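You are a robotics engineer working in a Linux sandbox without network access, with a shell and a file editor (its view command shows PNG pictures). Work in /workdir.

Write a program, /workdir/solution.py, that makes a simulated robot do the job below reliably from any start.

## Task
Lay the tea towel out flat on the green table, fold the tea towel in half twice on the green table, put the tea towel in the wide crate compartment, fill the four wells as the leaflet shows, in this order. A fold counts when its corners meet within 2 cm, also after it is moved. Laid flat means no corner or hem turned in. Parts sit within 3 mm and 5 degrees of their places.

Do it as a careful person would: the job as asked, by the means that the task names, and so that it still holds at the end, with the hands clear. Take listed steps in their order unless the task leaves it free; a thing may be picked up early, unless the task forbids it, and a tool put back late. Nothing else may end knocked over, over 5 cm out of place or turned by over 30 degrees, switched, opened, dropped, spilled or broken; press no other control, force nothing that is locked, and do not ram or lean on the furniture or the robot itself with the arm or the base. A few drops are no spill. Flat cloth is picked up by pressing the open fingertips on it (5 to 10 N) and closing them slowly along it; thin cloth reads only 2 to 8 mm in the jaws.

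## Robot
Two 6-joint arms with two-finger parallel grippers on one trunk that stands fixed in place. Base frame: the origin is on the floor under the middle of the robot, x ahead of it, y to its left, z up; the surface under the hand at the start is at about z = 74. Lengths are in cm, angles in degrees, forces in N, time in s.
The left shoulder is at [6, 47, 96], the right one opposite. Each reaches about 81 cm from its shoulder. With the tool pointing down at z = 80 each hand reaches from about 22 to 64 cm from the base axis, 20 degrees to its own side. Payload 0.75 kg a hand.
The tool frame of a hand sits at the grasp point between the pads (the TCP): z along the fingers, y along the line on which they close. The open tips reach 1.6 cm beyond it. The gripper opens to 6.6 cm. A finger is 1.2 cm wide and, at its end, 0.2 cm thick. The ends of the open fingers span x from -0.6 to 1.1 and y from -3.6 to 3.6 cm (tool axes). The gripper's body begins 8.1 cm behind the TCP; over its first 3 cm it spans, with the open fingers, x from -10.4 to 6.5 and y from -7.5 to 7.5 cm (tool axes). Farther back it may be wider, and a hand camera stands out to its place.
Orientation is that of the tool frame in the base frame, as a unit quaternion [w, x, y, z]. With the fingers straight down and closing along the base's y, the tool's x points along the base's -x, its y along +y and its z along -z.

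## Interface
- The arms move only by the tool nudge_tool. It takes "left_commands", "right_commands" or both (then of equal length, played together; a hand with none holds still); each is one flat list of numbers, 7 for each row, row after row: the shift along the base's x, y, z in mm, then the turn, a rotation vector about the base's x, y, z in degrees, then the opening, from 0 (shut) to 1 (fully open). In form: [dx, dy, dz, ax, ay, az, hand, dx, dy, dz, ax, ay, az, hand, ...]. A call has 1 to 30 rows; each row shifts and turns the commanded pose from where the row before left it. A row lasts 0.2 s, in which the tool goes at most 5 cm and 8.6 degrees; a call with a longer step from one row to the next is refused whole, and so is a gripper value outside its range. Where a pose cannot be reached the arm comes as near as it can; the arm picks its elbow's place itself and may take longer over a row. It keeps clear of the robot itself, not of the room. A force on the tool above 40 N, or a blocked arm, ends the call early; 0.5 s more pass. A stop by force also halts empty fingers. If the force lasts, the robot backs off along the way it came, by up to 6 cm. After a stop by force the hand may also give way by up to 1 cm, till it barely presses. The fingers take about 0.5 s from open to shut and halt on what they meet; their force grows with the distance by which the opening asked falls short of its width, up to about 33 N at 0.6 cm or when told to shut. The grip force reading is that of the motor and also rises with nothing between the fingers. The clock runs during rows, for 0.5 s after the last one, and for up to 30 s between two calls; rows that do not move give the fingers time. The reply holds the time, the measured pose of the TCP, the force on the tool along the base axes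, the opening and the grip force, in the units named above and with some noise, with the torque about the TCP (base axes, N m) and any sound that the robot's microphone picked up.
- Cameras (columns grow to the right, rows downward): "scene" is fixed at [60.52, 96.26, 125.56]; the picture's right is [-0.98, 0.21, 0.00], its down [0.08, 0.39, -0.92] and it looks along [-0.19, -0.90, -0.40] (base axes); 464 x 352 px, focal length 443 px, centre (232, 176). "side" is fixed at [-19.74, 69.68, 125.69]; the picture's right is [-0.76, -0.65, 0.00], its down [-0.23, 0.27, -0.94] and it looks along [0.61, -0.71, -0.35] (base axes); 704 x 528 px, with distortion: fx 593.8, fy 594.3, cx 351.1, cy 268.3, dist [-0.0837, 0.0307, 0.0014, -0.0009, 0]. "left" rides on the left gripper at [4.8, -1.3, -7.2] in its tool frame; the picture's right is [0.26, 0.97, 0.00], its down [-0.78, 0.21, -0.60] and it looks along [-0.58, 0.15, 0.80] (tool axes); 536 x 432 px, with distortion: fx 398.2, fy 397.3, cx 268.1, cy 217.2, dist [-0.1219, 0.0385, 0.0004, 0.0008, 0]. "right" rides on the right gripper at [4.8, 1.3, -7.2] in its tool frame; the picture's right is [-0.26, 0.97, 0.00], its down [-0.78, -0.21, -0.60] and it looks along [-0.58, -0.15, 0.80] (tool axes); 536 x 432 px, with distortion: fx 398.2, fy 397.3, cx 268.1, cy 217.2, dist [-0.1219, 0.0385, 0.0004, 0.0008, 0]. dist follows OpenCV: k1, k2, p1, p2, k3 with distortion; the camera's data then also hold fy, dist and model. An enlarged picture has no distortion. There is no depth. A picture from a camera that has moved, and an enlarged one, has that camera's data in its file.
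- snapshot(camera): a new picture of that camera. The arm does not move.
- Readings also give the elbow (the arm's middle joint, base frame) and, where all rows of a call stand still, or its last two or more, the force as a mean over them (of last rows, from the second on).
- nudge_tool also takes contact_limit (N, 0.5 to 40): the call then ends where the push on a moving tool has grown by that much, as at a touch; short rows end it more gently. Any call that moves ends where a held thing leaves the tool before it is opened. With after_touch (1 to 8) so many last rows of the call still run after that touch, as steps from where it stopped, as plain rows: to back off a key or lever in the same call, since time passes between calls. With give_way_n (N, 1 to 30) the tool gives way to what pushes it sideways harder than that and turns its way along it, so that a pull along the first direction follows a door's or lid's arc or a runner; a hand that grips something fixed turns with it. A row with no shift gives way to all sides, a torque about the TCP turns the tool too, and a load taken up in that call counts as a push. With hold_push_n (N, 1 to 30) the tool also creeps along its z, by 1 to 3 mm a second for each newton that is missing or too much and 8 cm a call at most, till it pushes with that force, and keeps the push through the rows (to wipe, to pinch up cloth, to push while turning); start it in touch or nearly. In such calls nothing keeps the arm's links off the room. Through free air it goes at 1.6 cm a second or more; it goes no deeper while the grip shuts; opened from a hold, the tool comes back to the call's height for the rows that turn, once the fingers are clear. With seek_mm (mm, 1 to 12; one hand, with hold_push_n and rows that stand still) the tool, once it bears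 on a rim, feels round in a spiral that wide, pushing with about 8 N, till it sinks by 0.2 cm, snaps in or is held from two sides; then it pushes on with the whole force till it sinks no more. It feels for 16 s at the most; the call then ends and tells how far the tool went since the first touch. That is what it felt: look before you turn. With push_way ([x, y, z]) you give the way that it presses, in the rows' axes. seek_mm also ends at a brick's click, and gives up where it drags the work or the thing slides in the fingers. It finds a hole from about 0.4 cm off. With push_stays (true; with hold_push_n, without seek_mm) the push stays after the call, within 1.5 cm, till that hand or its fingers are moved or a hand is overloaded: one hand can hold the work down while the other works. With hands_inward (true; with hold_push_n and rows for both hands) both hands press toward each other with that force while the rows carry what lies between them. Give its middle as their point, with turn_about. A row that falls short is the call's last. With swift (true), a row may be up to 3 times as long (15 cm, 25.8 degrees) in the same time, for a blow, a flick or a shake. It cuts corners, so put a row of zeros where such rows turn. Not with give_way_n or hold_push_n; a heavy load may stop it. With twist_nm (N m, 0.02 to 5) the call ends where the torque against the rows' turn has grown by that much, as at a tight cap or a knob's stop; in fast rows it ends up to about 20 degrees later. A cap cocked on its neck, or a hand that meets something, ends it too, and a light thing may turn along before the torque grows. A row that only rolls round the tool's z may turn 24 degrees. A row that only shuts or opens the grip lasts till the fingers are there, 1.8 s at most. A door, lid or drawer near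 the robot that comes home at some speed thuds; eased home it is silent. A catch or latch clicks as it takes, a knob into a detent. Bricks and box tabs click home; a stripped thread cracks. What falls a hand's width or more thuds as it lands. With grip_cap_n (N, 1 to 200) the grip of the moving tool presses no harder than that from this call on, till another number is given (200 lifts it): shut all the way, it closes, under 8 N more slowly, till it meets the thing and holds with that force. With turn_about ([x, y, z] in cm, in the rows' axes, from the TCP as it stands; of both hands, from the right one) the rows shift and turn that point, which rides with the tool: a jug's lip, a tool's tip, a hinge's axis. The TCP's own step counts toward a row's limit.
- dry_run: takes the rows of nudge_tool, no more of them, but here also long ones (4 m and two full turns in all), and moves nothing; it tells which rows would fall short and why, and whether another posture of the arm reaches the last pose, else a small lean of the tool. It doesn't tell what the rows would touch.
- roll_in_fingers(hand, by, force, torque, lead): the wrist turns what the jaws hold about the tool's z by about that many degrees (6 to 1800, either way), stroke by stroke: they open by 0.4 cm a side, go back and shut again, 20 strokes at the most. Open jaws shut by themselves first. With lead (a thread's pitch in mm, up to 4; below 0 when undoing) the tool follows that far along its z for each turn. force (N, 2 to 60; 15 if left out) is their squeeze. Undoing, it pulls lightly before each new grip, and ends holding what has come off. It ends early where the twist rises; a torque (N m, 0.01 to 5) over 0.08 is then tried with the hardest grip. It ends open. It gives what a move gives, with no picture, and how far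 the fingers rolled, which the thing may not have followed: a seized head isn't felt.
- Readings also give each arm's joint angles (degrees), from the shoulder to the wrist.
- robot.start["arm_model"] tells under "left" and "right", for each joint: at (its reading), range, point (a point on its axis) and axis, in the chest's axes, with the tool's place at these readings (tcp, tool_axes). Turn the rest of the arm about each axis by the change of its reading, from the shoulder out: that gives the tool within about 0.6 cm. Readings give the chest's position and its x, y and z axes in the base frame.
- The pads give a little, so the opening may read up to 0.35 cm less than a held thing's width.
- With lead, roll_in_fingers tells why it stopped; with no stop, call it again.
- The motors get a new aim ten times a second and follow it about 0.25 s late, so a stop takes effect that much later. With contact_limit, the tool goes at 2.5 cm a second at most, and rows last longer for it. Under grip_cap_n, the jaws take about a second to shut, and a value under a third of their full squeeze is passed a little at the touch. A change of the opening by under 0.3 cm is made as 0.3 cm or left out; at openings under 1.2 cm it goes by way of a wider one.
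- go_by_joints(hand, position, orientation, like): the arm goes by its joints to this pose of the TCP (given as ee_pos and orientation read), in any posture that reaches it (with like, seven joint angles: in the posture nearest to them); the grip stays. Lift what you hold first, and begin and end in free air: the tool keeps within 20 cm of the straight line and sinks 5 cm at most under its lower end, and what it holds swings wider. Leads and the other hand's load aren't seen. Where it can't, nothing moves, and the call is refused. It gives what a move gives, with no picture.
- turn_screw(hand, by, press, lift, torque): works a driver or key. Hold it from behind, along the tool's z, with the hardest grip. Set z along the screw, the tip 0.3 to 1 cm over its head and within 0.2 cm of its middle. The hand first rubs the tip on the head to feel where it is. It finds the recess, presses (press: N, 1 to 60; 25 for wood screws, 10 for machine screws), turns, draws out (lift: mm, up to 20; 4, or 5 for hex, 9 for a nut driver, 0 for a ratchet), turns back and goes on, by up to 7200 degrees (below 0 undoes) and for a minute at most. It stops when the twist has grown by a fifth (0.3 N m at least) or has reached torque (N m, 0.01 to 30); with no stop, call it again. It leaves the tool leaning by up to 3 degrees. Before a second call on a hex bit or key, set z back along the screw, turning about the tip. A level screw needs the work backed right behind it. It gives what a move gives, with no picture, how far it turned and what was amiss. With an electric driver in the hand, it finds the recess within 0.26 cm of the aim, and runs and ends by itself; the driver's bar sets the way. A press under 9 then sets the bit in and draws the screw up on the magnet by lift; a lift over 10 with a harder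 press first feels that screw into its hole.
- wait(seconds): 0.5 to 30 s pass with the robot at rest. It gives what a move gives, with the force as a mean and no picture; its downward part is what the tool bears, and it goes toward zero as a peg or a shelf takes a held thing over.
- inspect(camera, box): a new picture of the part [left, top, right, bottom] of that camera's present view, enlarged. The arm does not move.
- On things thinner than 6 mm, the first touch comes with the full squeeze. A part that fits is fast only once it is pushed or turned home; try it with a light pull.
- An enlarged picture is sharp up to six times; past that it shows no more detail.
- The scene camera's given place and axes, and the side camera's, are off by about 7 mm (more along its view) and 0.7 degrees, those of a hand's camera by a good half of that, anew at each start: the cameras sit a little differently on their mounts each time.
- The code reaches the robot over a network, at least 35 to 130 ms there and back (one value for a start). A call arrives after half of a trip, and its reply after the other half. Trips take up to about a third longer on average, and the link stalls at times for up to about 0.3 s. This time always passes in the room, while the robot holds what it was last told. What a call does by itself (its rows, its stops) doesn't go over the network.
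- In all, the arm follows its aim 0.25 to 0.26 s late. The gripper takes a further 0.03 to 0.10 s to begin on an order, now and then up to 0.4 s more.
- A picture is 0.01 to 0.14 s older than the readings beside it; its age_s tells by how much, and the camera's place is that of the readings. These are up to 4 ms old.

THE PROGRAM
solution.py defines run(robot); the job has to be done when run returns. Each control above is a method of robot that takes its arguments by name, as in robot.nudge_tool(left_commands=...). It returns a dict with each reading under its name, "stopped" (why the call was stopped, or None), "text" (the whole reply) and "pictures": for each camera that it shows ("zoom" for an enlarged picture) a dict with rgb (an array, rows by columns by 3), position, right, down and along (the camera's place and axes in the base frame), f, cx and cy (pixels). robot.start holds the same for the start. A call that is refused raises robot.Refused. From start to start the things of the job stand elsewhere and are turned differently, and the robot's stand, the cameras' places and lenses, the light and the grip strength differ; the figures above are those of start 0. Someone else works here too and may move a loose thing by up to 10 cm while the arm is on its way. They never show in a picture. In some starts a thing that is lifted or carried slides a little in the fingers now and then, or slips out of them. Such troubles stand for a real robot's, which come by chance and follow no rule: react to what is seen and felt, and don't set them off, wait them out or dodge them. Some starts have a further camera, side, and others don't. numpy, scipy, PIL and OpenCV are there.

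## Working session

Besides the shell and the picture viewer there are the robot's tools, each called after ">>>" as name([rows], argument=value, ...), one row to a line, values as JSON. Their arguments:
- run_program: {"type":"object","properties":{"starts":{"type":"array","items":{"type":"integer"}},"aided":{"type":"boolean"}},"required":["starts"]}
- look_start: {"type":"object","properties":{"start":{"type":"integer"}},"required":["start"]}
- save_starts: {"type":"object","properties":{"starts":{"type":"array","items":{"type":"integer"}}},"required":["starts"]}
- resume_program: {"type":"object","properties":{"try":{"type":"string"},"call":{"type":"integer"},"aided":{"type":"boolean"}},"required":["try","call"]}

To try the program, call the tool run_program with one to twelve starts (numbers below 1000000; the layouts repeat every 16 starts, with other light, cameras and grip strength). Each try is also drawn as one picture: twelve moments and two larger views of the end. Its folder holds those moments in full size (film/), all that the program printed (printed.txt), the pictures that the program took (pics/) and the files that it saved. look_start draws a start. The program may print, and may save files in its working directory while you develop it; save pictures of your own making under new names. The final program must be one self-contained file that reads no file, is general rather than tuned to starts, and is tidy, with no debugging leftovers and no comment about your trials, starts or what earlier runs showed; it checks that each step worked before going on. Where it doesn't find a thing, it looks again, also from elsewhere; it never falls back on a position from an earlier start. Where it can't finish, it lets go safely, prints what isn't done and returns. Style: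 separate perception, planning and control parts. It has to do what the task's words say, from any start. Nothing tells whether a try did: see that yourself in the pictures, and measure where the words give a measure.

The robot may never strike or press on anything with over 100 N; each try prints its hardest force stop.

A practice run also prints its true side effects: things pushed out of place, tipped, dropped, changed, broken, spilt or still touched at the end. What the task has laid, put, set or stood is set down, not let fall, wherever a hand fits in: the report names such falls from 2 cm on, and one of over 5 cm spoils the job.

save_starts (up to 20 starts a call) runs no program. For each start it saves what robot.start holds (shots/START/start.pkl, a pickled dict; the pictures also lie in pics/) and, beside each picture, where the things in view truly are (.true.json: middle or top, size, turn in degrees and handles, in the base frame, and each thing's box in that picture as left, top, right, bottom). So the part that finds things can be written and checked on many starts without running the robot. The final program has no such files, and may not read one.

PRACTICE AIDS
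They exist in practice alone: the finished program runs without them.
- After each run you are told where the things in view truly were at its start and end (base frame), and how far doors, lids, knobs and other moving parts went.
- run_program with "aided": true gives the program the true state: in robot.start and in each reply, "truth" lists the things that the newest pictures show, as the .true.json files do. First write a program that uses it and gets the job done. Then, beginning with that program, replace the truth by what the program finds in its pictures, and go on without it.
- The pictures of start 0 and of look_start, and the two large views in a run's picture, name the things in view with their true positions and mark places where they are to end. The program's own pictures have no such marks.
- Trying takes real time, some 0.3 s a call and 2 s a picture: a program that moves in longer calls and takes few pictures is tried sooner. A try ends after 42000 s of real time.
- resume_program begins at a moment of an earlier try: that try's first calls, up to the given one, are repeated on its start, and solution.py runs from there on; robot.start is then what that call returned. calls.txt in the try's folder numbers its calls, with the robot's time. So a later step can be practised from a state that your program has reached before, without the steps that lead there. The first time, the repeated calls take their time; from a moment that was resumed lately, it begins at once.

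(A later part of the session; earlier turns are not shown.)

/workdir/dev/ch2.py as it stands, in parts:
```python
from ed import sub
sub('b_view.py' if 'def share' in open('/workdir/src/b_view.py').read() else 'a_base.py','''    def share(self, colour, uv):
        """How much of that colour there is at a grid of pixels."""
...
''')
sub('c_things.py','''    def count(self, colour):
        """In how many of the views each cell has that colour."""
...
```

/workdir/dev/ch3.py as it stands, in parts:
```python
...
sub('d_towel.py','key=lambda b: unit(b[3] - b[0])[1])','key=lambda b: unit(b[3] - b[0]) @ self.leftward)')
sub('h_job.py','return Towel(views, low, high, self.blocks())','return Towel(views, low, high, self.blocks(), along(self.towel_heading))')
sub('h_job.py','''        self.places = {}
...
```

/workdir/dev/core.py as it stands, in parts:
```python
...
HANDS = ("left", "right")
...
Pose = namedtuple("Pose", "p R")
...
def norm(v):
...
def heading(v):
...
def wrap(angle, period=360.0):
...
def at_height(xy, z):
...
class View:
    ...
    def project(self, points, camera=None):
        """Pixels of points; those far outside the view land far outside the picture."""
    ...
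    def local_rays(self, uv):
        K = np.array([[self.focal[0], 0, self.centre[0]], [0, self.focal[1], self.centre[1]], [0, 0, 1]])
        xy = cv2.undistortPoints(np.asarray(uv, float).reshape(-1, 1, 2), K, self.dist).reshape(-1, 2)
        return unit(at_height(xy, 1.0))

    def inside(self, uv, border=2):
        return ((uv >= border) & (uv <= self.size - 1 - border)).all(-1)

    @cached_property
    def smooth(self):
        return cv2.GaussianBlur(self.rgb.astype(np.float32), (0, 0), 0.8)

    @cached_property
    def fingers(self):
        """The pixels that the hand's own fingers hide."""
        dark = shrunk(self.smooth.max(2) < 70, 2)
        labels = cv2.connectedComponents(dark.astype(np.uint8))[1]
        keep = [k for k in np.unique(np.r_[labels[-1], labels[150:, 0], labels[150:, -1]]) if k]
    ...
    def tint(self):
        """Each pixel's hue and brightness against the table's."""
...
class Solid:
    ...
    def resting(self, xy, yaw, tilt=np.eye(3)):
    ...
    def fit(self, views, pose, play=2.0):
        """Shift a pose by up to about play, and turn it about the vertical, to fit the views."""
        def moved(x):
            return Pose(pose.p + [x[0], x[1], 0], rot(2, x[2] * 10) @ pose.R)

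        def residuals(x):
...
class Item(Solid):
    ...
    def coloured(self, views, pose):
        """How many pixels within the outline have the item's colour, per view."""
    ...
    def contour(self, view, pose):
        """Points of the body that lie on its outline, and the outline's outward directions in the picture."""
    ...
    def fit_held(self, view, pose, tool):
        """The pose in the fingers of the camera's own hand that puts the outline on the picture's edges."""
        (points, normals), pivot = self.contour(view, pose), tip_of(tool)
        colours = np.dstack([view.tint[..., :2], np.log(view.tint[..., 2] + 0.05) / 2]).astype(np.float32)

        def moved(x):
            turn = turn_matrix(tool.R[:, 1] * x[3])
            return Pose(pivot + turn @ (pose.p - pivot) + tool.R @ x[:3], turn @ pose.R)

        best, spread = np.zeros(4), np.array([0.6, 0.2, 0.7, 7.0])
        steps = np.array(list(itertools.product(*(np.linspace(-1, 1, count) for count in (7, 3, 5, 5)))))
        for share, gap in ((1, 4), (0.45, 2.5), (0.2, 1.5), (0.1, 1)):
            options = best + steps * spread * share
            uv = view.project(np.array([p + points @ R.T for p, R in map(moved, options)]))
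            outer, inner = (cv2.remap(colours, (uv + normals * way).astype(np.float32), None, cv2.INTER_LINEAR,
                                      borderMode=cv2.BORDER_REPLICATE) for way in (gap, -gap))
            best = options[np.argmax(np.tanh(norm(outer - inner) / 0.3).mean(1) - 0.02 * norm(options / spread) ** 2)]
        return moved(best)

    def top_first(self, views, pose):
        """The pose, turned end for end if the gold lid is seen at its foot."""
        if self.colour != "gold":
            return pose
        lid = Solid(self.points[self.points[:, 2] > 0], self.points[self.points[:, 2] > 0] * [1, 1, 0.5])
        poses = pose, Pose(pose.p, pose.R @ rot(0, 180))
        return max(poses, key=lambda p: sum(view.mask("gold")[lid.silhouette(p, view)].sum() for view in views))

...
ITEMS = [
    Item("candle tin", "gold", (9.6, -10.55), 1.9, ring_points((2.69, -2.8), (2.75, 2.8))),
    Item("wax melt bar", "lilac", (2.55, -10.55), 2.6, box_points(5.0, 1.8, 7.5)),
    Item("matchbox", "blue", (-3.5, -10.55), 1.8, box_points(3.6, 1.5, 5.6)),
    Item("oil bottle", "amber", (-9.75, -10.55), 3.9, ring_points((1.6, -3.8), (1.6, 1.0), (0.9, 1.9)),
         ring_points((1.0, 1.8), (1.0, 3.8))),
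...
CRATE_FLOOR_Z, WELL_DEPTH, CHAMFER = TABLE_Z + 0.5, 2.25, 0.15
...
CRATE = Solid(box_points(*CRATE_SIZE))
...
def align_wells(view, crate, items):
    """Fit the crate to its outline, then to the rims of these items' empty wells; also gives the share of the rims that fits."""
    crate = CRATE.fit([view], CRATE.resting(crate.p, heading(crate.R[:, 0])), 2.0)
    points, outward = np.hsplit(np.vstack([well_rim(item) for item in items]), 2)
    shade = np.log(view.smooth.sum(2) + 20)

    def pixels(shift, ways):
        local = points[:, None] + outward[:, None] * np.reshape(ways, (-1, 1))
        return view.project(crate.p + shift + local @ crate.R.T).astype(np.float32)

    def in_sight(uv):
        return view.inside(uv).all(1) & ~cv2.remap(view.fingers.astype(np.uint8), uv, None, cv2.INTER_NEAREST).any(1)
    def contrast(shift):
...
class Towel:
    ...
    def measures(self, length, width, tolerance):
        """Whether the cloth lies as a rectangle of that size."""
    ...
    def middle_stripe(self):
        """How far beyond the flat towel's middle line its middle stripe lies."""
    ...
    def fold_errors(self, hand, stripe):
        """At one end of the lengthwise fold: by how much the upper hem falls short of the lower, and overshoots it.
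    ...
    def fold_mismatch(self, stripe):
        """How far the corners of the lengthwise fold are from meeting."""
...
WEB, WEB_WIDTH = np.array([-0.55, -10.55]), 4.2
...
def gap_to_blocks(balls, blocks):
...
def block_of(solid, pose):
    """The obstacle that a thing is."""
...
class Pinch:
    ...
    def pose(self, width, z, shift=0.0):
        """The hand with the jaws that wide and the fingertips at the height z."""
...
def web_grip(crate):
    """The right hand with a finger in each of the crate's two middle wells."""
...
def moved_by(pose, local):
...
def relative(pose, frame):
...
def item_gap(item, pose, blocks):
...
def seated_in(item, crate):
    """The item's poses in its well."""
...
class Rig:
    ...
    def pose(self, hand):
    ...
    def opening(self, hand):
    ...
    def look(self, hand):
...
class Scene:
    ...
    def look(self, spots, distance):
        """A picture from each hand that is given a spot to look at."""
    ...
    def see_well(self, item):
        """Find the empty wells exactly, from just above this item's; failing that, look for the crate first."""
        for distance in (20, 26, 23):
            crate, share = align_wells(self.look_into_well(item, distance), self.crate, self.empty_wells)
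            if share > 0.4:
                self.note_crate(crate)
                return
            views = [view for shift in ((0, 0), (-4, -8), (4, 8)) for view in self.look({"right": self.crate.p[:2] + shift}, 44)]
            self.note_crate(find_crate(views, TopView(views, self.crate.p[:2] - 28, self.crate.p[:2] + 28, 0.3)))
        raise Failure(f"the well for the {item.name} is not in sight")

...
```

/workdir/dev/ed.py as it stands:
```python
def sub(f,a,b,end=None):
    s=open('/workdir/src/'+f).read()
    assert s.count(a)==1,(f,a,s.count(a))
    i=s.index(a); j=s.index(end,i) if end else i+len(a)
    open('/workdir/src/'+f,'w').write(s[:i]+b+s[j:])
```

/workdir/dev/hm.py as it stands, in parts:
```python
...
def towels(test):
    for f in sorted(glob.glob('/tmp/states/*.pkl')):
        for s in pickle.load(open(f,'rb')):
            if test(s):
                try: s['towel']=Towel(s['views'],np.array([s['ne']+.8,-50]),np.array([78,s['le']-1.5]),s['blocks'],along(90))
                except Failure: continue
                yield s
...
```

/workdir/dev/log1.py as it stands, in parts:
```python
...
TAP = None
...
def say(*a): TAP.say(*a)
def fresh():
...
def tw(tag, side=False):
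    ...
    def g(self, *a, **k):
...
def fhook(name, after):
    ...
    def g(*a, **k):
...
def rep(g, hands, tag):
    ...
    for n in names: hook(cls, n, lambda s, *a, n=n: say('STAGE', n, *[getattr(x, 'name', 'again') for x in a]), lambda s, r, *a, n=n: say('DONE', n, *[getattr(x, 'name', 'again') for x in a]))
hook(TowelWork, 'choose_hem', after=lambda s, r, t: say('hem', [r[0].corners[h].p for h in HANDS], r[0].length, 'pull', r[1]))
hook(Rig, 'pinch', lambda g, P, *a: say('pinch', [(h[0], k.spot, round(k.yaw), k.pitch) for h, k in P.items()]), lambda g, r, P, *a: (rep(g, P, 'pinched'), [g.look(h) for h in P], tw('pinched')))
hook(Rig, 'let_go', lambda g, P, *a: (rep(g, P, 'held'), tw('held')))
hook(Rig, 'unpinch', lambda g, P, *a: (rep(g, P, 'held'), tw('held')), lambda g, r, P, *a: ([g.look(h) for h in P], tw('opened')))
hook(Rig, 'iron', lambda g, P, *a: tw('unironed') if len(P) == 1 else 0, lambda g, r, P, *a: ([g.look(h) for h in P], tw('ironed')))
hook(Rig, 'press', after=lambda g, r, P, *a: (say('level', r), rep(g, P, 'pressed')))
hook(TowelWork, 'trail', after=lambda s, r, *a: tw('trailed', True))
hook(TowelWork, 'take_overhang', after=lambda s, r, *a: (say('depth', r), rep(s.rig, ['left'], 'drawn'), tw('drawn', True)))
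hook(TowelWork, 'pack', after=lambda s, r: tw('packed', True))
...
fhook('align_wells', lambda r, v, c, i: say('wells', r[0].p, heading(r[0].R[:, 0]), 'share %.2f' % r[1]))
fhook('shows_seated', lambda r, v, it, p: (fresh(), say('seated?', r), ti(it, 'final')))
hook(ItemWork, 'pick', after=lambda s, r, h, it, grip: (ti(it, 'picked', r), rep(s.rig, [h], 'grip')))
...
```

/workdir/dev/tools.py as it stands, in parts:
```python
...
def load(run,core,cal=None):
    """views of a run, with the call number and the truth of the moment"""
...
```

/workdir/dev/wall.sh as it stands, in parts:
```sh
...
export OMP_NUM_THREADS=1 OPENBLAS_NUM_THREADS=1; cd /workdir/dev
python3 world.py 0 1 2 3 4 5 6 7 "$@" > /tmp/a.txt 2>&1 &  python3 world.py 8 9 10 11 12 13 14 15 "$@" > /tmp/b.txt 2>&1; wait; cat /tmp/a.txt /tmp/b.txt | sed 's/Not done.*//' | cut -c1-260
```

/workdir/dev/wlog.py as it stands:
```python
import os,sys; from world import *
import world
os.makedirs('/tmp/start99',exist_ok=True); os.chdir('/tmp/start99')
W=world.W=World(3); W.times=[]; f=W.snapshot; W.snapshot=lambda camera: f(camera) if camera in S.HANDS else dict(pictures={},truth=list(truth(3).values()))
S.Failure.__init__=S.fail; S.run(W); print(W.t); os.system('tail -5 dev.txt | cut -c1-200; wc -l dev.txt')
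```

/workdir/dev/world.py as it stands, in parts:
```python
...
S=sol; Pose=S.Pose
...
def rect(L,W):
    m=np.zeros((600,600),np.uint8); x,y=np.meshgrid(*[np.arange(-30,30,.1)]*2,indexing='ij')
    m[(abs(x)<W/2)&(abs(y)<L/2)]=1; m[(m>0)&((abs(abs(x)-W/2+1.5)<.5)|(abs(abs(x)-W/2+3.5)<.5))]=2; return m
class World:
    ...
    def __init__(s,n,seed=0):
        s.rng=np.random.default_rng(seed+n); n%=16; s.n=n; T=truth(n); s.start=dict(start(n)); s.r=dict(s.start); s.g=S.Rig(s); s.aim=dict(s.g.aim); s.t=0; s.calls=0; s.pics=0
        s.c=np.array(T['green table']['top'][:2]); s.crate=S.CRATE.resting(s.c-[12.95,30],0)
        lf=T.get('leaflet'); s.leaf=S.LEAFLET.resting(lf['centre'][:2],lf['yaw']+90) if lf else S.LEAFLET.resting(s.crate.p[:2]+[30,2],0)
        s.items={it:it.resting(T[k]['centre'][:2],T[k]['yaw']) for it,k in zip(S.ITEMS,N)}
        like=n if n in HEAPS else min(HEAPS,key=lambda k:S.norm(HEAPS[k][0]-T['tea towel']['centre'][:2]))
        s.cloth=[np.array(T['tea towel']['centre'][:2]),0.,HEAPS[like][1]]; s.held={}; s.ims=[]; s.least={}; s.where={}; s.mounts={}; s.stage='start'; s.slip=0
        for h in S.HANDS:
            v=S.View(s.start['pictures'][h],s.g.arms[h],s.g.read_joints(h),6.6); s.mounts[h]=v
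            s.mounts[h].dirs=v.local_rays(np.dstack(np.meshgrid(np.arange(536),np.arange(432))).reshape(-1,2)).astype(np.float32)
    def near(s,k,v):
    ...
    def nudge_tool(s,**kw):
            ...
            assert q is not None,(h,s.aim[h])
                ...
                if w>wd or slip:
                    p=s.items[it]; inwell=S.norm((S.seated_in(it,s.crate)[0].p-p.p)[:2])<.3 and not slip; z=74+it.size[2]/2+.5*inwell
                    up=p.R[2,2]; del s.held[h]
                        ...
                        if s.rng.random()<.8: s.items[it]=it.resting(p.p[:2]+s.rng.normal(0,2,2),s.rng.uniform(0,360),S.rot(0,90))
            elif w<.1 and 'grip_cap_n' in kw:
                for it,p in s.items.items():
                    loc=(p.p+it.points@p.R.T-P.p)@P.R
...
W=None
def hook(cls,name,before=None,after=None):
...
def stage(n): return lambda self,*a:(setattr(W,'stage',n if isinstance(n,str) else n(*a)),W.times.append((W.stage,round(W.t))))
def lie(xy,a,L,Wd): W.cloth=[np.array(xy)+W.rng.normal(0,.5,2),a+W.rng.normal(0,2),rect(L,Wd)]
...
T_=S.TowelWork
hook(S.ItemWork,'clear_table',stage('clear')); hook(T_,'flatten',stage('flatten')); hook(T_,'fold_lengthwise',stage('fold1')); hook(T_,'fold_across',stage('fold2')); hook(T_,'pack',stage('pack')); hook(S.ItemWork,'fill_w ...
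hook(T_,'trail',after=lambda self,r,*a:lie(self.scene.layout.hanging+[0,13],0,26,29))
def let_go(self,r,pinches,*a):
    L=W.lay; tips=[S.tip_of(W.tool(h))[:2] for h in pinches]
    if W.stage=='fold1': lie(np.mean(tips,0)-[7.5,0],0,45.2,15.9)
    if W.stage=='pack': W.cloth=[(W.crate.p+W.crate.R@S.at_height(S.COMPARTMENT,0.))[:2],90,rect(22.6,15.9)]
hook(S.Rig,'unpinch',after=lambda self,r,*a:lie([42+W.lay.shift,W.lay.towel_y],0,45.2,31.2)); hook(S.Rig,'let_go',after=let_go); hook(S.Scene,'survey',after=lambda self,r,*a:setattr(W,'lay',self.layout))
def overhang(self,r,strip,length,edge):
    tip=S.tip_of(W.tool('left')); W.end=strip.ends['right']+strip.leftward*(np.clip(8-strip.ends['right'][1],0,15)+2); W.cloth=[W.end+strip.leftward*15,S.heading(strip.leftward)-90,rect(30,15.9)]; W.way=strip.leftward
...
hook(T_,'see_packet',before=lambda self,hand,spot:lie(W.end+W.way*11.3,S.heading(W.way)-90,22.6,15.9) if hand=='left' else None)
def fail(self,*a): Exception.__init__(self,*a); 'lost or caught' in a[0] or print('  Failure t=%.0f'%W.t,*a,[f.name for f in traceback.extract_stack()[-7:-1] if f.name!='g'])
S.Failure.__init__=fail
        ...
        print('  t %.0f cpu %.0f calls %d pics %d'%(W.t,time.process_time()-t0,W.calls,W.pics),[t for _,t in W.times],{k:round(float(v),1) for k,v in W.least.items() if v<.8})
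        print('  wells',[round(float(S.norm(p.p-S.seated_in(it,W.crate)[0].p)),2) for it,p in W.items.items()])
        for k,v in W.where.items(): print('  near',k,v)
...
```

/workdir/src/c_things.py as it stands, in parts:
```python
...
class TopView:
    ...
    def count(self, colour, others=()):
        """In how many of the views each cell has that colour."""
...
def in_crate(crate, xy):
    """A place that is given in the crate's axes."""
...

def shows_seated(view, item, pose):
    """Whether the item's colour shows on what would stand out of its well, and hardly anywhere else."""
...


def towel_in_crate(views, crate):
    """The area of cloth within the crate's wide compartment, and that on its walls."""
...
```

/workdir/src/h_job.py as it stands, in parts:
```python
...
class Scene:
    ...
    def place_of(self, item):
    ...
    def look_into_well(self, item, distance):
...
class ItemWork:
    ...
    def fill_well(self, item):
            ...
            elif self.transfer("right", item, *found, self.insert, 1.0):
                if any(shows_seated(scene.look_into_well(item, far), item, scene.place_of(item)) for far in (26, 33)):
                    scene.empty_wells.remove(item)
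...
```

```bash
cd /workdir/dev; python3 - <<'EOF'
from ed import sub
f='c_things.py'
sub(f,'''    crate = CRATE.fit([view], CRATE.resting(crate.p, heading(crate.R[:, 0])), 2.0)
''','''    for play in (2.0, 1.5):
        crate = CRATE.fit([view], CRATE.resting(crate.p, heading(crate.R[:, 0])), play)
''')
sub('h_job.py','if share > 0.4:','if share > 0.6:')
EOF
./build.sh; python3 w2.py | tail -7; cat > w4.py <<'EOF'
import core,itertools; from tools import *; S=core
def score(view,it,pose):
    points,normals=it.contour(view,pose); up=points[:,2]>S.WELL_DEPTH+.6-it.size[2]/2; points,normals=points[up],normals[up]
    colours=np.dstack([view.tint[...,:2],np.log(view.tint[...,2]+.05)/2]).astype(np.float32)
    sh=S.at_height(list(itertools.product(np.linspace(-.3,.3,7),repeat=2)),0.)
    uv=view.project(pose.p+sh[:,None]+points@pose.R.T)
    o,i=(cv2.remap(colours,(uv+normals*w).astype(np.float32),None,cv2.INTER_LINEAR,borderMode=cv2.BORDER_REPLICATE) for w in(2.5,-2.5))
    return (S.norm(o-i)>.12).mean(1).max()
R={}
for o in pickle.load(open('/tmp/wells.pkl','rb')):
    if o['kind']!='seated': continue
    it=S.ITEMS[o['k']]; v=o['view']; p=S.seated_in(it,o['crate'])[0]
    s=score(v,it,p); neg=[score(v,it,S.Pose(p.p+d,p.R)) for d in([0,0,-2.25],[1,0,0],[0,1,0],[0,-1,0])]
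    R.setdefault(it.name,[]).append('%.2f%s(%.2f)'%(s,'' if 'tilt 0' in o['truth'] else 'BAD',max(neg)))
for k in R: print(k,*R[k])
EOF
python3 w4.py
```

```text
020_start100 414 2 0.24 [[1.34, -1.7, 0.95], [1.34, -1.71, 0.95]]
020_start101 344 2 0.61 [[0.1, 0.17, 0.96], [0.03, 1.39, 0.68]]
020_start109 444 2 0.58 [[0.32, 0.09, 0.95], [0.32, 0.08, 0.95]]
020_start109 497 3 1.0 [[0.32, -0.15, 0.97], [0.32, -0.15, 1.0]]
025_start139 479 3 0.3 [[1.02, -1.84, 1.0], [1.02, -1.84, 1.0]]
025_start139 481 3 1.0 [[0.0, -1.8, 1.0], [0.0, -1.8, 1.0]]
53 [0.08 0.35 0.96] 9.870206356048584
candle tin 1.00(0.50) 1.00(0.78) 1.00(0.66) 1.00(0.56) 1.00(0.49) 0.25BAD(0.57) 1.00(0.71) 1.00(0.50) 1.00(0.66) 1.00(0.82)
wax melt bar 1.00(0.82) 1.00(0.79) 0.74(0.87) 1.00(0.77) 1.00(0.82) 1.00(0.70) 1.00(0.72) 1.00(0.69) 1.00(0.70)
matchbox 1.00(0.92) 1.00(0.79) 1.00(0.78) 1.00(0.79) 1.00(0.80) 1.00(1.00) 1.00(0.88) 0.80BAD(0.81)
oil bottle 0.85(0.73) 0.86(0.75) 0.88(0.72) 0.86(0.74) 0.85(0.72) 0.84(0.74) 0.85(0.83) 0.83(0.69) 0.86(0.78)
```

```bash
cd /workdir/dev; python3 - <<'EOF'
from ed import sub
f='c_things.py'
sub(f,'''        colours = np.dstack([view.tint[..., :2], np.log(view.tint[..., 2] + 0.05) / 2]).astype(np.float32)

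        def moved(x):
            turn''','''
        def moved(x):
            turn''')
sub(f,'''            uv = view.project(np.array([p + points @ R.T for p, R in map(moved, options)]))
''','''            contrasts = view.contrast(np.array([p + points @ R.T for p, R in map(moved, options)]), normals * gap)
            best = options[np.argmax(contrasts - 0.02 * norm(options / spread) ** 2)]
        return moved(best)

    def stands_at(self, view, pose):
        """Whether the outline of the item's upper part fits the picture's edges best at this pose, and has its colour."""
        points, normals = self.contour(view, pose)
        upper = points[:, 2] > WELL_DEPTH + 0.6 - self.size[2] / 2
        shifts = at_height(list(itertools.product(np.arange(-2.1, 2.2, 0.15), repeat=2)), 0.0)
        contrasts = view.contrast(pose.p + shifts[:, None] + points[upper] @ pose.R.T, normals[upper] * 2.5)
        print(self.name[:3], round(norm(shifts[contrasts.argmax()]),2), round(contrasts.max(),2), self.coloured([view], pose)[0], end=' | ')
        return norm(shifts[contrasts.argmax()]) < 0.5 and self.coloured([view], pose)[0] > 100

''',end='    def top_first(')
sub('b_view.py','''    @cached_property
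    def rim(self):''','''    def contrast(self, outlines, steps):
        """For each outline, a row of points, how much the colour differs these steps in pixels to both sides of it."""
        colours, uv = np.dstack([self.tint[..., :2], np.log(self.tint[..., 2] + 0.05) / 2]).astype(np.float32), self.project(outlines)
        outer, inner = (cv2.remap(colours, (uv + steps * side).astype(np.float32), None, cv2.INTER_LINEAR,
                                  borderMode=cv2.BORDER_REPLICATE) for side in (1, -1))
        return np.tanh(norm(outer - inner) / 0.3).mean(1)

    @cached_property
    def rim(self):''')
EOF
./build.sh; cat > w4.py <<'EOF'
import core,itertools; from tools import *; S=core
for o in sorted(pickle.load(open('/tmp/wells.pkl','rb')),key=lambda o:o['k']):
    if o['kind']!='seated': continue
    it=S.ITEMS[o['k']]; v=o['view']; p=S.seated_in(it,o['crate'])[0]
    it.stands_at(v,p)
    if 'tilt 0' not in o['truth']: print('<BAD',end=' ')
EOF
python3 w4.py
```

```text
can 0.15 0.89 6012 | can 0.34 0.91 6108 | can 0.21 0.9 5810 | can 0.15 0.91 6893 | can 0.21 0.87 5921 | can 1.71 0.51 3426 | <BAD can 0.0 0.91 6399 | can 0.15 0.91 5786 | can 0.0 0.92 6375 | can 0.21 0.93 6282 | wax 0.0 0.86 3196 | wax 0.54 0.75 2759 | wax 0.47 0.76 1923 | wax 0.0 0.85 3263 | wax 0.15 0.85 2665 | wax 0.15 0.79 2563 | wax 0.15 0.71 3159 | wax 0.21 0.73 3240 | wax 0.0 0.76 2966 | mat 0.21 0.97 1200 | mat 0.47 0.96 1324 | mat 0.15 0.97 1261 | mat 0.0 0.97 1098 | mat 0.0 0.97 1210 | mat 0.0 0.97 1229 | mat 0.21 0.93 1228 | mat 0.47 0.76 1297 | <BAD oil 0.3 0.7 1328 | oil 0.3 0.7 1315 | oil 0.3 0.72 1356 | oil 0.21 0.69 1217 | oil 0.21 0.69 1301 | oil 0.0 0.69 1170 | oil 0.0 0.71 756 | oil 0.0 0.67 1303 | oil 0.3 0.66 1390 | 
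```

```bash
cd /workdir/dev; python3 - <<'EOF'
from ed import sub
f='c_things.py'
sub(f,'''        print(self.name[:3]''','''        best, top = shifts[contrasts.argmax()], points[:, 2] > self.size[2] / 2 - 0.05
        top_edge = view.contrast(pose.p + best + points[None, top] @ pose.R.T, normals[top] * 2.5)[0]
        print(self.name[:3], round(float(top_edge),2), end=' | ')
        return norm(best) < 0.7 and top_edge > 0.45 and self.coloured([view], pose)[0] > 100

''',end='    def top_first(')
EOF
./build.sh; python3 w4.py
```

```text
can 0.89 | can 0.91 | can 0.92 | can 0.9 | can 0.89 | can 0.54 | <BAD can 0.92 | can 0.92 | can 0.93 | can 0.94 | wax 0.91 | wax 0.8 | wax 0.8 | wax 0.9 | wax 0.91 | wax 0.83 | wax 0.71 | wax 0.77 | wax 0.8 | mat 0.97 | mat 0.96 | mat 0.97 | mat 0.98 | mat 0.98 | mat 0.98 | mat 0.94 | mat 0.74 | <BAD oil 0.86 | oil 0.85 | oil 0.93 | oil 0.94 | oil 0.84 | oil 0.87 | oil 0.87 | oil 0.91 | oil 0.73 | 
```

```bash
cd /workdir/dev; python3 - <<'EOF'
from ed import sub
f='c_things.py'
sub(f,'''        best, top = shifts[contrasts.argmax()]''','''        return norm(shifts[contrasts.argmax()]) < 0.7 and self.coloured([view], pose)[0] > 100

''',end='    def top_first(')
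sub(f,'def shows_seated(','',end='def towel_in_crate(')
sub('h_job.py','shows_seated(scene.look_into_well(item, far), item, scene.place_of(item))','item.stands_at(scene.look_into_well(item, far), scene.place_of(item))')

import re
s=open('world.py').read()
def r(a,b):
    global s
    assert s.count(a)==1,a; s=s.replace(a,b)
r("            elif w<.1 and 'grip_cap_n' in kw:\n","""            elif h=='right' and s.stage=='pack':
                if w>1: s.drag=None
                elif s.drag is None and S.norm(S.web_grip(s.crate).p-P.p)<.6: s.drag=S.relative(s.crate,P)
                if s.drag is not None:
                    old=s.crate; c=S.moved_by(P,s.drag); s.crate=S.CRATE.resting(c.p,S.heading(c.R[:,0])); r[h+'_opening']=4.1
                    s.near('crate-leaf',S.gap_to_blocks((s.crate.p+S.CRATE.points@s.crate.R.T,0.),[S.block_of(S.LEAFLET,s.leaf),S.STAND]))
                    for it,p in s.items.items(): s.near('crate-item',S.item_gap(it,p,[S.block_of(S.CRATE,s.crate)]))
                    if S.norm(s.cloth[0]-old.p[:2])<9: s.cloth[0]=s.cloth[0]+(s.crate.p-old.p)[:2]
            elif w<.1 and 'grip_cap_n' in kw:
""")
r("s.slip=0\n","s.slip=0; s.drag=None\n")
r("m[(m>0)&((abs(abs(x)-W/2+1.5)<.5)|(abs(abs(x)-W/2+3.5)<.5))]=2; return m","m[(m>0)&(abs(S.wrap(x+W/2-.4,4.9))<.42)]=2; return m")
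r("""    if W.stage=='fold1': lie(np.mean(tips,0)-[7.5,0],0,45.2,15.9)
    if W.stage=='pack': W.cloth=[(W.crate.p+W.crate.R@S.at_height(S.COMPARTMENT,0.))[:2],90,rect(22.6,15.9)]
""","""    lie(np.mean(tips,0)-[7.5,0],0,45.2,15.7)
hook(T_,'lay_in_crate',after=lambda *a:setattr(W,'cloth',[S.in_crate(W.crate,S.COMPARTMENT),90,rect(22.6,15.9)]))
""")
i=s.index("def overhang("); j=s.index("def fail(")
s=s[:i]+"""def overhang(self,r,length):
    if W.stage=='pack': return
    W.end=r.end+r.way*(np.clip(8-r.end[1],0,15)+2); W.cloth=[W.end+r.way*15,S.heading(r.way)-90,rect(30,15.9)]; W.way=r.way
hook(T_,'take_overhang',after=overhang)
hook(S.Scene,'see_packet',before=lambda self,spot:lie(W.end+W.way*11.3,S.heading(W.way)-90,22.6,15.9) if W.stage=='fold2' else None)
"""+s[j:]
r("hook(S.Rig,'unpinch',after=lambda self,r,*a:lie(","hook(T_,'lay_out',after=lambda self,r,*a:lie(")
r("hook(T_,'fold_lengthwise',stage('fold1'))","hook(T_,'fold_lengthwise',stage('fold1')); hook(S.Towel,'fold_mismatch',after=lambda self,r,*a:r>.6 and print('  mismatch',r))")
r("print('  wells',","print('  crate',(W.crate.p[:2]-W.c+[12.95,30]).round(1),'wells',")
open('world.py','w').write(s)
EOF
./build.sh; timeout 560 ./wall.sh 2>&1 | cut -c1-330
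```

```text
== start 0
  released candle tin from 0.8 up 1.00
  released wax melt bar from 0.8 up 1.00
  released matchbox from 0.9 up 1.00
  released oil bottle from 0.9 up 1.00
  t 569 cpu 24 calls 253 pics 71 [26, 74, 155, 179, 227, 351, 401, 459, 516] {('well matchbox', 'oil bottle'): 0.8}
  crate [-0.4  0.1] wells [0.85, 0.85, 0.85, 0.85]
== start 1
  released candle tin from 0.8 up 1.00
  released wax melt bar from 0.8 up 1.00
  released matchbox from 0.9 up 1.00
  released oil bottle from 0.9 up 1.00
  t 593 cpu 25 calls 263 pics 72 [26, 95, 175, 198, 245, 371, 424, 481, 539] {}
  crate [-0.4  0.1] wells [0.85, 0.85, 0.85, 0.85]
== start 2
  released candle tin from 0.8 up 1.00
  released wax melt bar from 0.8 up 1.00
  released matchbox from 0.9 up 1.00
  released oil bottle from 0.9 up 1.00
  t 557 cpu 24 calls 255 pics 70 [25, 96, 170, 194, 242, 363, 414, 460, 506] {}
  crate [-0.4 -0.1] wells [0.85, 0.85, 0.85, 0.85]
== start 3
  released candle tin from 0.9 up 1.00
  released wax melt bar from 0.8 up 1.00
  released matchbox from 0.9 up 1.00
  released oil bottle from 1.0 up 1.00
  t 548 cpu 25 calls 253 pics 70 [26, 95, 161, 185, 233, 354, 402, 450, 496] {}
  crate [-0.4 -0.1] wells [0.85, 0.85, 0.85, 0.85]
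== start 4
  released candle tin from 0.8 up 1.00
  released wax melt bar from 0.8 up 1.00
  released matchbox from 0.9 up 1.00
  released oil bottle from 0.9 up 1.00
  t 563 cpu 25 calls 255 pics 70 [26, 89, 155, 179, 227, 351, 403, 458, 510] {}
  crate [-0.4  0.1] wells [0.85, 0.85, 0.85, 0.85]
== start 5
  released candle tin from 0.8 up 1.00
  released wax melt bar from 0.8 up 1.00
  released matchbox from 0.8 up 1.00
  released oil bottle from 0.9 up 1.00
  t 544 cpu 26 calls 247 pics 71 [25, 77, 155, 179, 227, 348, 399, 447, 493] {}
  crate [-0.5 -0. ] wells [0.85, 0.85, 0.85, 0.85]
== start 6
  released candle tin from 0.8 up 1.00
  released wax melt bar from 0.8 up 1.00
  released matchbox from 0.9 up 1.00
  released oil bottle from 0.9 up 1.00
  t 577 cpu 25 calls 259 pics 71 [27, 83, 161, 185, 233, 357, 409, 467, 525] {('well matchbox', 'oil bottle'): 0.5}
  crate [-0.4  0.1] wells [0.86, 0.85, 0.85, 0.85]
== start 7
  released candle tin from 0.8 up 1.00
  released wax melt bar from 0.8 up 1.00
  released matchbox from 0.8 up 1.00
  released oil bottle from 0.9 up 1.00
  t 583 cpu 25 calls 263 pics 72 [26, 91, 170, 194, 241, 366, 416, 473, 531] {}
  crate [-0.4 -0. ] wells [0.85, 0.85, 0.85, 0.85]
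== start 8
  released candle tin from 0.8 up 1.00
  released wax melt bar from 0.8 up 1.00
  released matchbox from 0.9 up 1.00
  released oil bottle from 0.9 up 1.00
  t 574 cpu 24 calls 258 pics 71 [26, 82, 158, 181, 228, 354, 406, 462, 516] {}
  crate [-0.4  0.1] wells [0.85, 0.85, 0.85, 0.85]
== start 9
  released candle tin from 0.8 up 1.00
  released wax melt bar from 0.8 up 1.00
  released matchbox from 0.8 up 1.00
  released oil bottle from 0.9 up 1.00
  t 586 cpu 24 calls 265 pics 72 [26, 97, 176, 199, 247, 371, 422, 477, 533] {}
  crate [-0.4  0.1] wells [0.85, 0.85, 0.85, 0.85]
== start 10
  released candle tin from 0.9 up 1.00
  released wax melt bar from 0.8 up 1.00
  released matchbox from 0.9 up 1.00
  released oil bottle from 0.9 up 1.00
  t 570 cpu 26 calls 252 pics 71 [26, 80, 161, 184, 232, 357, 409, 464, 517] {}
  crate [-0.4  0. ] wells [0.85, 0.85, 0.85, 0.85]
== start 11
  Failure t=77 the oil bottle is not where it was ['run', 'clear_table', 'shift', 'transfer', 'pick']
  released candle tin from 0.8 up 1.00
  released wax melt bar from 0.8 up 1.00
  released matchbox from 0.9 up 1.00
  released oil bottle from 0.9 up 1.00
  t 603 cpu 28 calls 270 pics 75 [26, 104, 187, 210, 258, 383, 434, 493, 550] {}
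  crate [-0.4  0.1] wells [0.85, 0.85, 0.85, 0.85]
== start 12
  released candle tin from 0.9 up 1.00
  released wax melt bar from 0.8 up 1.00
  released matchbox from 0.9 up 1.00
  released oil bottle from 0.9 up 1.00
  t 578 cpu 26 calls 265 pics 72 [26, 92, 172, 195, 243, 367, 417, 473, 525] {}
  crate [-0.4  0.1] wells [0.85, 0.85, 0.85, 0.85]
== start 13
  Failure t=97 the right hand cannot slide the towel ['run', 'flatten', 'pull_nearer', 'plan_towel_slide', 'plan_skid']
  Failure t=97 the left hand cannot slide the towel ['run', 'flatten', 'pull_nearer', 'plan_towel_slide', 'plan_skid']
  released candle tin from 0.8 up 1.00
  released wax melt bar from 0.8 up 1.00
  released matchbox from 0.9 up 1.00
  released oil bottle from 0.9 up 1.00
  t 593 cpu 25 calls 269 pics 72 [26, 92, 175, 199, 245, 375, 427, 484, 540] {}
  crate [-0.4  0.1] wells [0.85, 0.85, 0.85, 0.85]
== start 14
  released candle tin from 0.9 up 1.00
  released wax melt bar from 0.8 up 1.00
  released matchbox from 0.8 up 1.00
  released oil bottle from 0.9 up 1.00
  t 596 cpu 25 calls 267 pics 72 [26, 93, 178, 201, 249, 375, 427, 487, 541] {('well wax melt bar', 'oil bottle'): 0.6}
  crate [-0.4  0.1] wells [0.85, 0.85, 0.85, 0.85]
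== start 15
  released candle tin from 0.8 up 1.00
  released wax melt bar from 0.8 up 1.00
  released matchbox from 0.8 up 1.00
  released oil bottle from 0.9 up 1.00
  t 555 cpu 25 calls 248 pics 69 [26, 78, 141, 164, 212, 337, 388, 445, 502] {('well matchbox', 'oil bottle'): 0.6}
  crate [-0.4  0.1] wells [0.85, 0.85, 0.85, 0.85]
```

```bash
cd /workdir/dev; sed -i 's/z=74+it.size\[2\]\/2+.5\*inwell/z=74+it.size[2]\/2+1.35*inwell/' world.py; sed -i 's/,along(90))/)/' hm.py; python3 - <<'EOF'
s=open('log1.py').read()
def r(a,b):
    global s
    assert s.count(a)==1,a; s=s.replace(a,b)
i=s.index("hook(Rig, 'unpinch'"); j=s.index("hook(Rig, 'press'")
s=s[:i]+"""hook(Rig, 'unpinch', lambda g, P, *a: (rep(g, P, 'held'), tw('held')) if list(P.values())[0].sweep else say('REPINCH', list(P)), lambda g, r, P, *a: ([g.look(h) for h in P], tw('ironed')) if list(P.values())[0].sweep else 0)
hook(Rig, 'gather', after=lambda g, r, P, *a: say('gathered', {h[0]: g.opening(h) for h in P}))
fhook('distance_to_table', lambda r, *a: say('margin', r))
hook(TowelWork, 'aim_by_stripe', after=lambda s, r, *a: say('stripe aim %.2f' % r, s.stripe))
hook(Towel, 'fold_mismatch', after=lambda t, r, st: say('MISMATCH %.2f' % r, [np.array(t.fold_errors(h, st)) for h in HANDS], 'true', gaps()))
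def gaps():
    C = np.array(fresh()['tea towel']['own_corners']); return np.array([norm(C[i] - C[j]) for i, j in ((0, 1), (3, 2), (0, 3), (1, 2), (0, 2), (1, 3))]).round(1)
def tc(tag):
    T = [t for k, t in fresh().items() if 'crate' in k and 'centre' in t][0]; say(tag, T['centre'], T.get('yaw'), T.get('tilt'))
hook(Scene, 'see_packet', after=lambda s, r, *a: say('PACKET', r, gaps()))
hook(Scene, 'see_overhang', after=lambda s, r, *a: say('edge', s.layout.left_edge, gaps()))
hook(TowelWork, 'move_crate', after=lambda s, r, xy: (say('CRATE goal', xy, 'seen', s.scene.crate.p), tc('crate is'), say('GAPS', gaps())))
hook(Rig, 'grip', after=lambda g, r, h, w: (say('web grip', r, g.opening(h)), g.look(h)) if w == WEB_WIDTH else 0)
hook(Rig, 'jaws', lambda g, W, *a: rep(g, W, 'dragged') if W.get('right') == WEB_WIDTH + 1.0 else 0)
hook(TowelWork, 'bring_end', after=lambda s, r, *a: (rep(s.rig, ['left'], 'brought'), tw('brought', True), say('GAPS', gaps())) if getattr(s, 'packing', 0) else 0)
hook(TowelWork, 'lay_in_crate', lambda s, *a: setattr(s, 'packing', 1), lambda s, r, *a: say('LAID', gaps()))
"""+s[j:]
r("say('depth', r), rep(s.rig, ['left'], 'drawn'), tw('drawn', True)","say('depth', a[0] - r.depth), rep(s.rig, ['left'], 'taken'), s.rig.look('left')")
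r("fhook('shows_seated', lambda r, v, it, p: (","hook(Item, 'stands_at', after=lambda it, r, v, p: (")
r("after=lambda s, r, t: say('hem',","after=lambda s, r, t, *a: say('hem', 'long' if r[0].long else 'short', r[0].side,")
open('log1.py','w').write(s)
EOF
cat > v27.py <<'EOF'
def variant(n):
    def late(limit):
        def check(*a):
            if TAP.t > limit: raise KeyboardInterrupt
        return check
    hook(TowelWork, 'choose_hem', late(720))
    hook(ItemWork, 'fill_well', late(780))
run = practice
EOF
./build.sh dev/devkit.py dev/log1.py dev/v27.py dev/last.py; python3 wlog.py 2>&1 | tail -8; grep -c . /tmp/start99/dev.txt; grep -A12 Traceback /tmp/start99/dev.txt | tail; cat > fv2.py <<'EOF'
from hm import *
out=[]
for s in towels(lambda s:s['stage']=='fold_lengthwise' and .45<s['open']<.62):
    t=s['towel']; C=s['C']
    if not t.measures(45.2,15.6,2.6): continue
    top12=C[1,2]+C[2,2]>C[0,2]+C[3,2] if '150' not in s['run'] else False
    if '150' not in s['run'] : top12=True
    try: m=t.fold_mismatch(-.7 if top12 else .7)
    except Failure: m=-1
    out.append((max(norm(C[0]-C[1]),norm(C[3]-C[2])),m))
print(' '.join('%.1f:%.1f'%o for o in sorted(out)))
F=[s for s in towels(lambda s:s['open']>.97)]
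print([ (s['towel'].middle_stripe()<0)==(s['C'][1,0]+s['C'][2,0]<s['C'][0,0]+s['C'][3,0]) for s in F].count(False),len(F))
EOF
python3 fv2.py
```

```text
[402 538s 26r] down r tip [ 31.92 -44.64  79.14] err [ 0.01 -0.04 -0.  ] op 3.034439613859639 F [ 0.5 -0.3  0.2]
[406 540s 26r] put True oil bottle [48.1, 42.6, 77.8] yaw -111.0 tilt 0 est err [-16.19 -87.24   1.44] dyaw -39 up 1
[409 544s 26r] seated? True
[409 544s 26r] final oil bottle [48.1, 42.6, 77.8] yaw -111.0 tilt 0 
[409 544s 26r] DONE fill_well oil bottle
188 dev.txt
547.5999999999996
188
0.4:0.5 0.8:0.7 0.9:0.5 0.9:0.8 0.9:0.5 1.2:2.3 1.2:0.7 1.3:1.6 1.4:1.2 1.5:1.6 1.5:0.9 1.5:2.4 1.6:1.8 1.6:1.8 1.7:1.1 1.8:1.3 1.9:2.1 2.0:2.1 2.1:2.1 2.2:1.5 2.6:0.5 2.7:0.5 2.8:2.1 2.8:2.9 3.0:0.8 3.0:5.9 3.1:3.2 3.2:5.5 3.3:0.8 3.4:4.3 3.5:3.4 3.5:3.4 3.6:3.7 4.1:3.3 4.6:0.5 4.8:2.2 5.5:0.6
1 42
```

```bash
cd /workdir; cp -r src dev/src027
```

```text
(no output)
```

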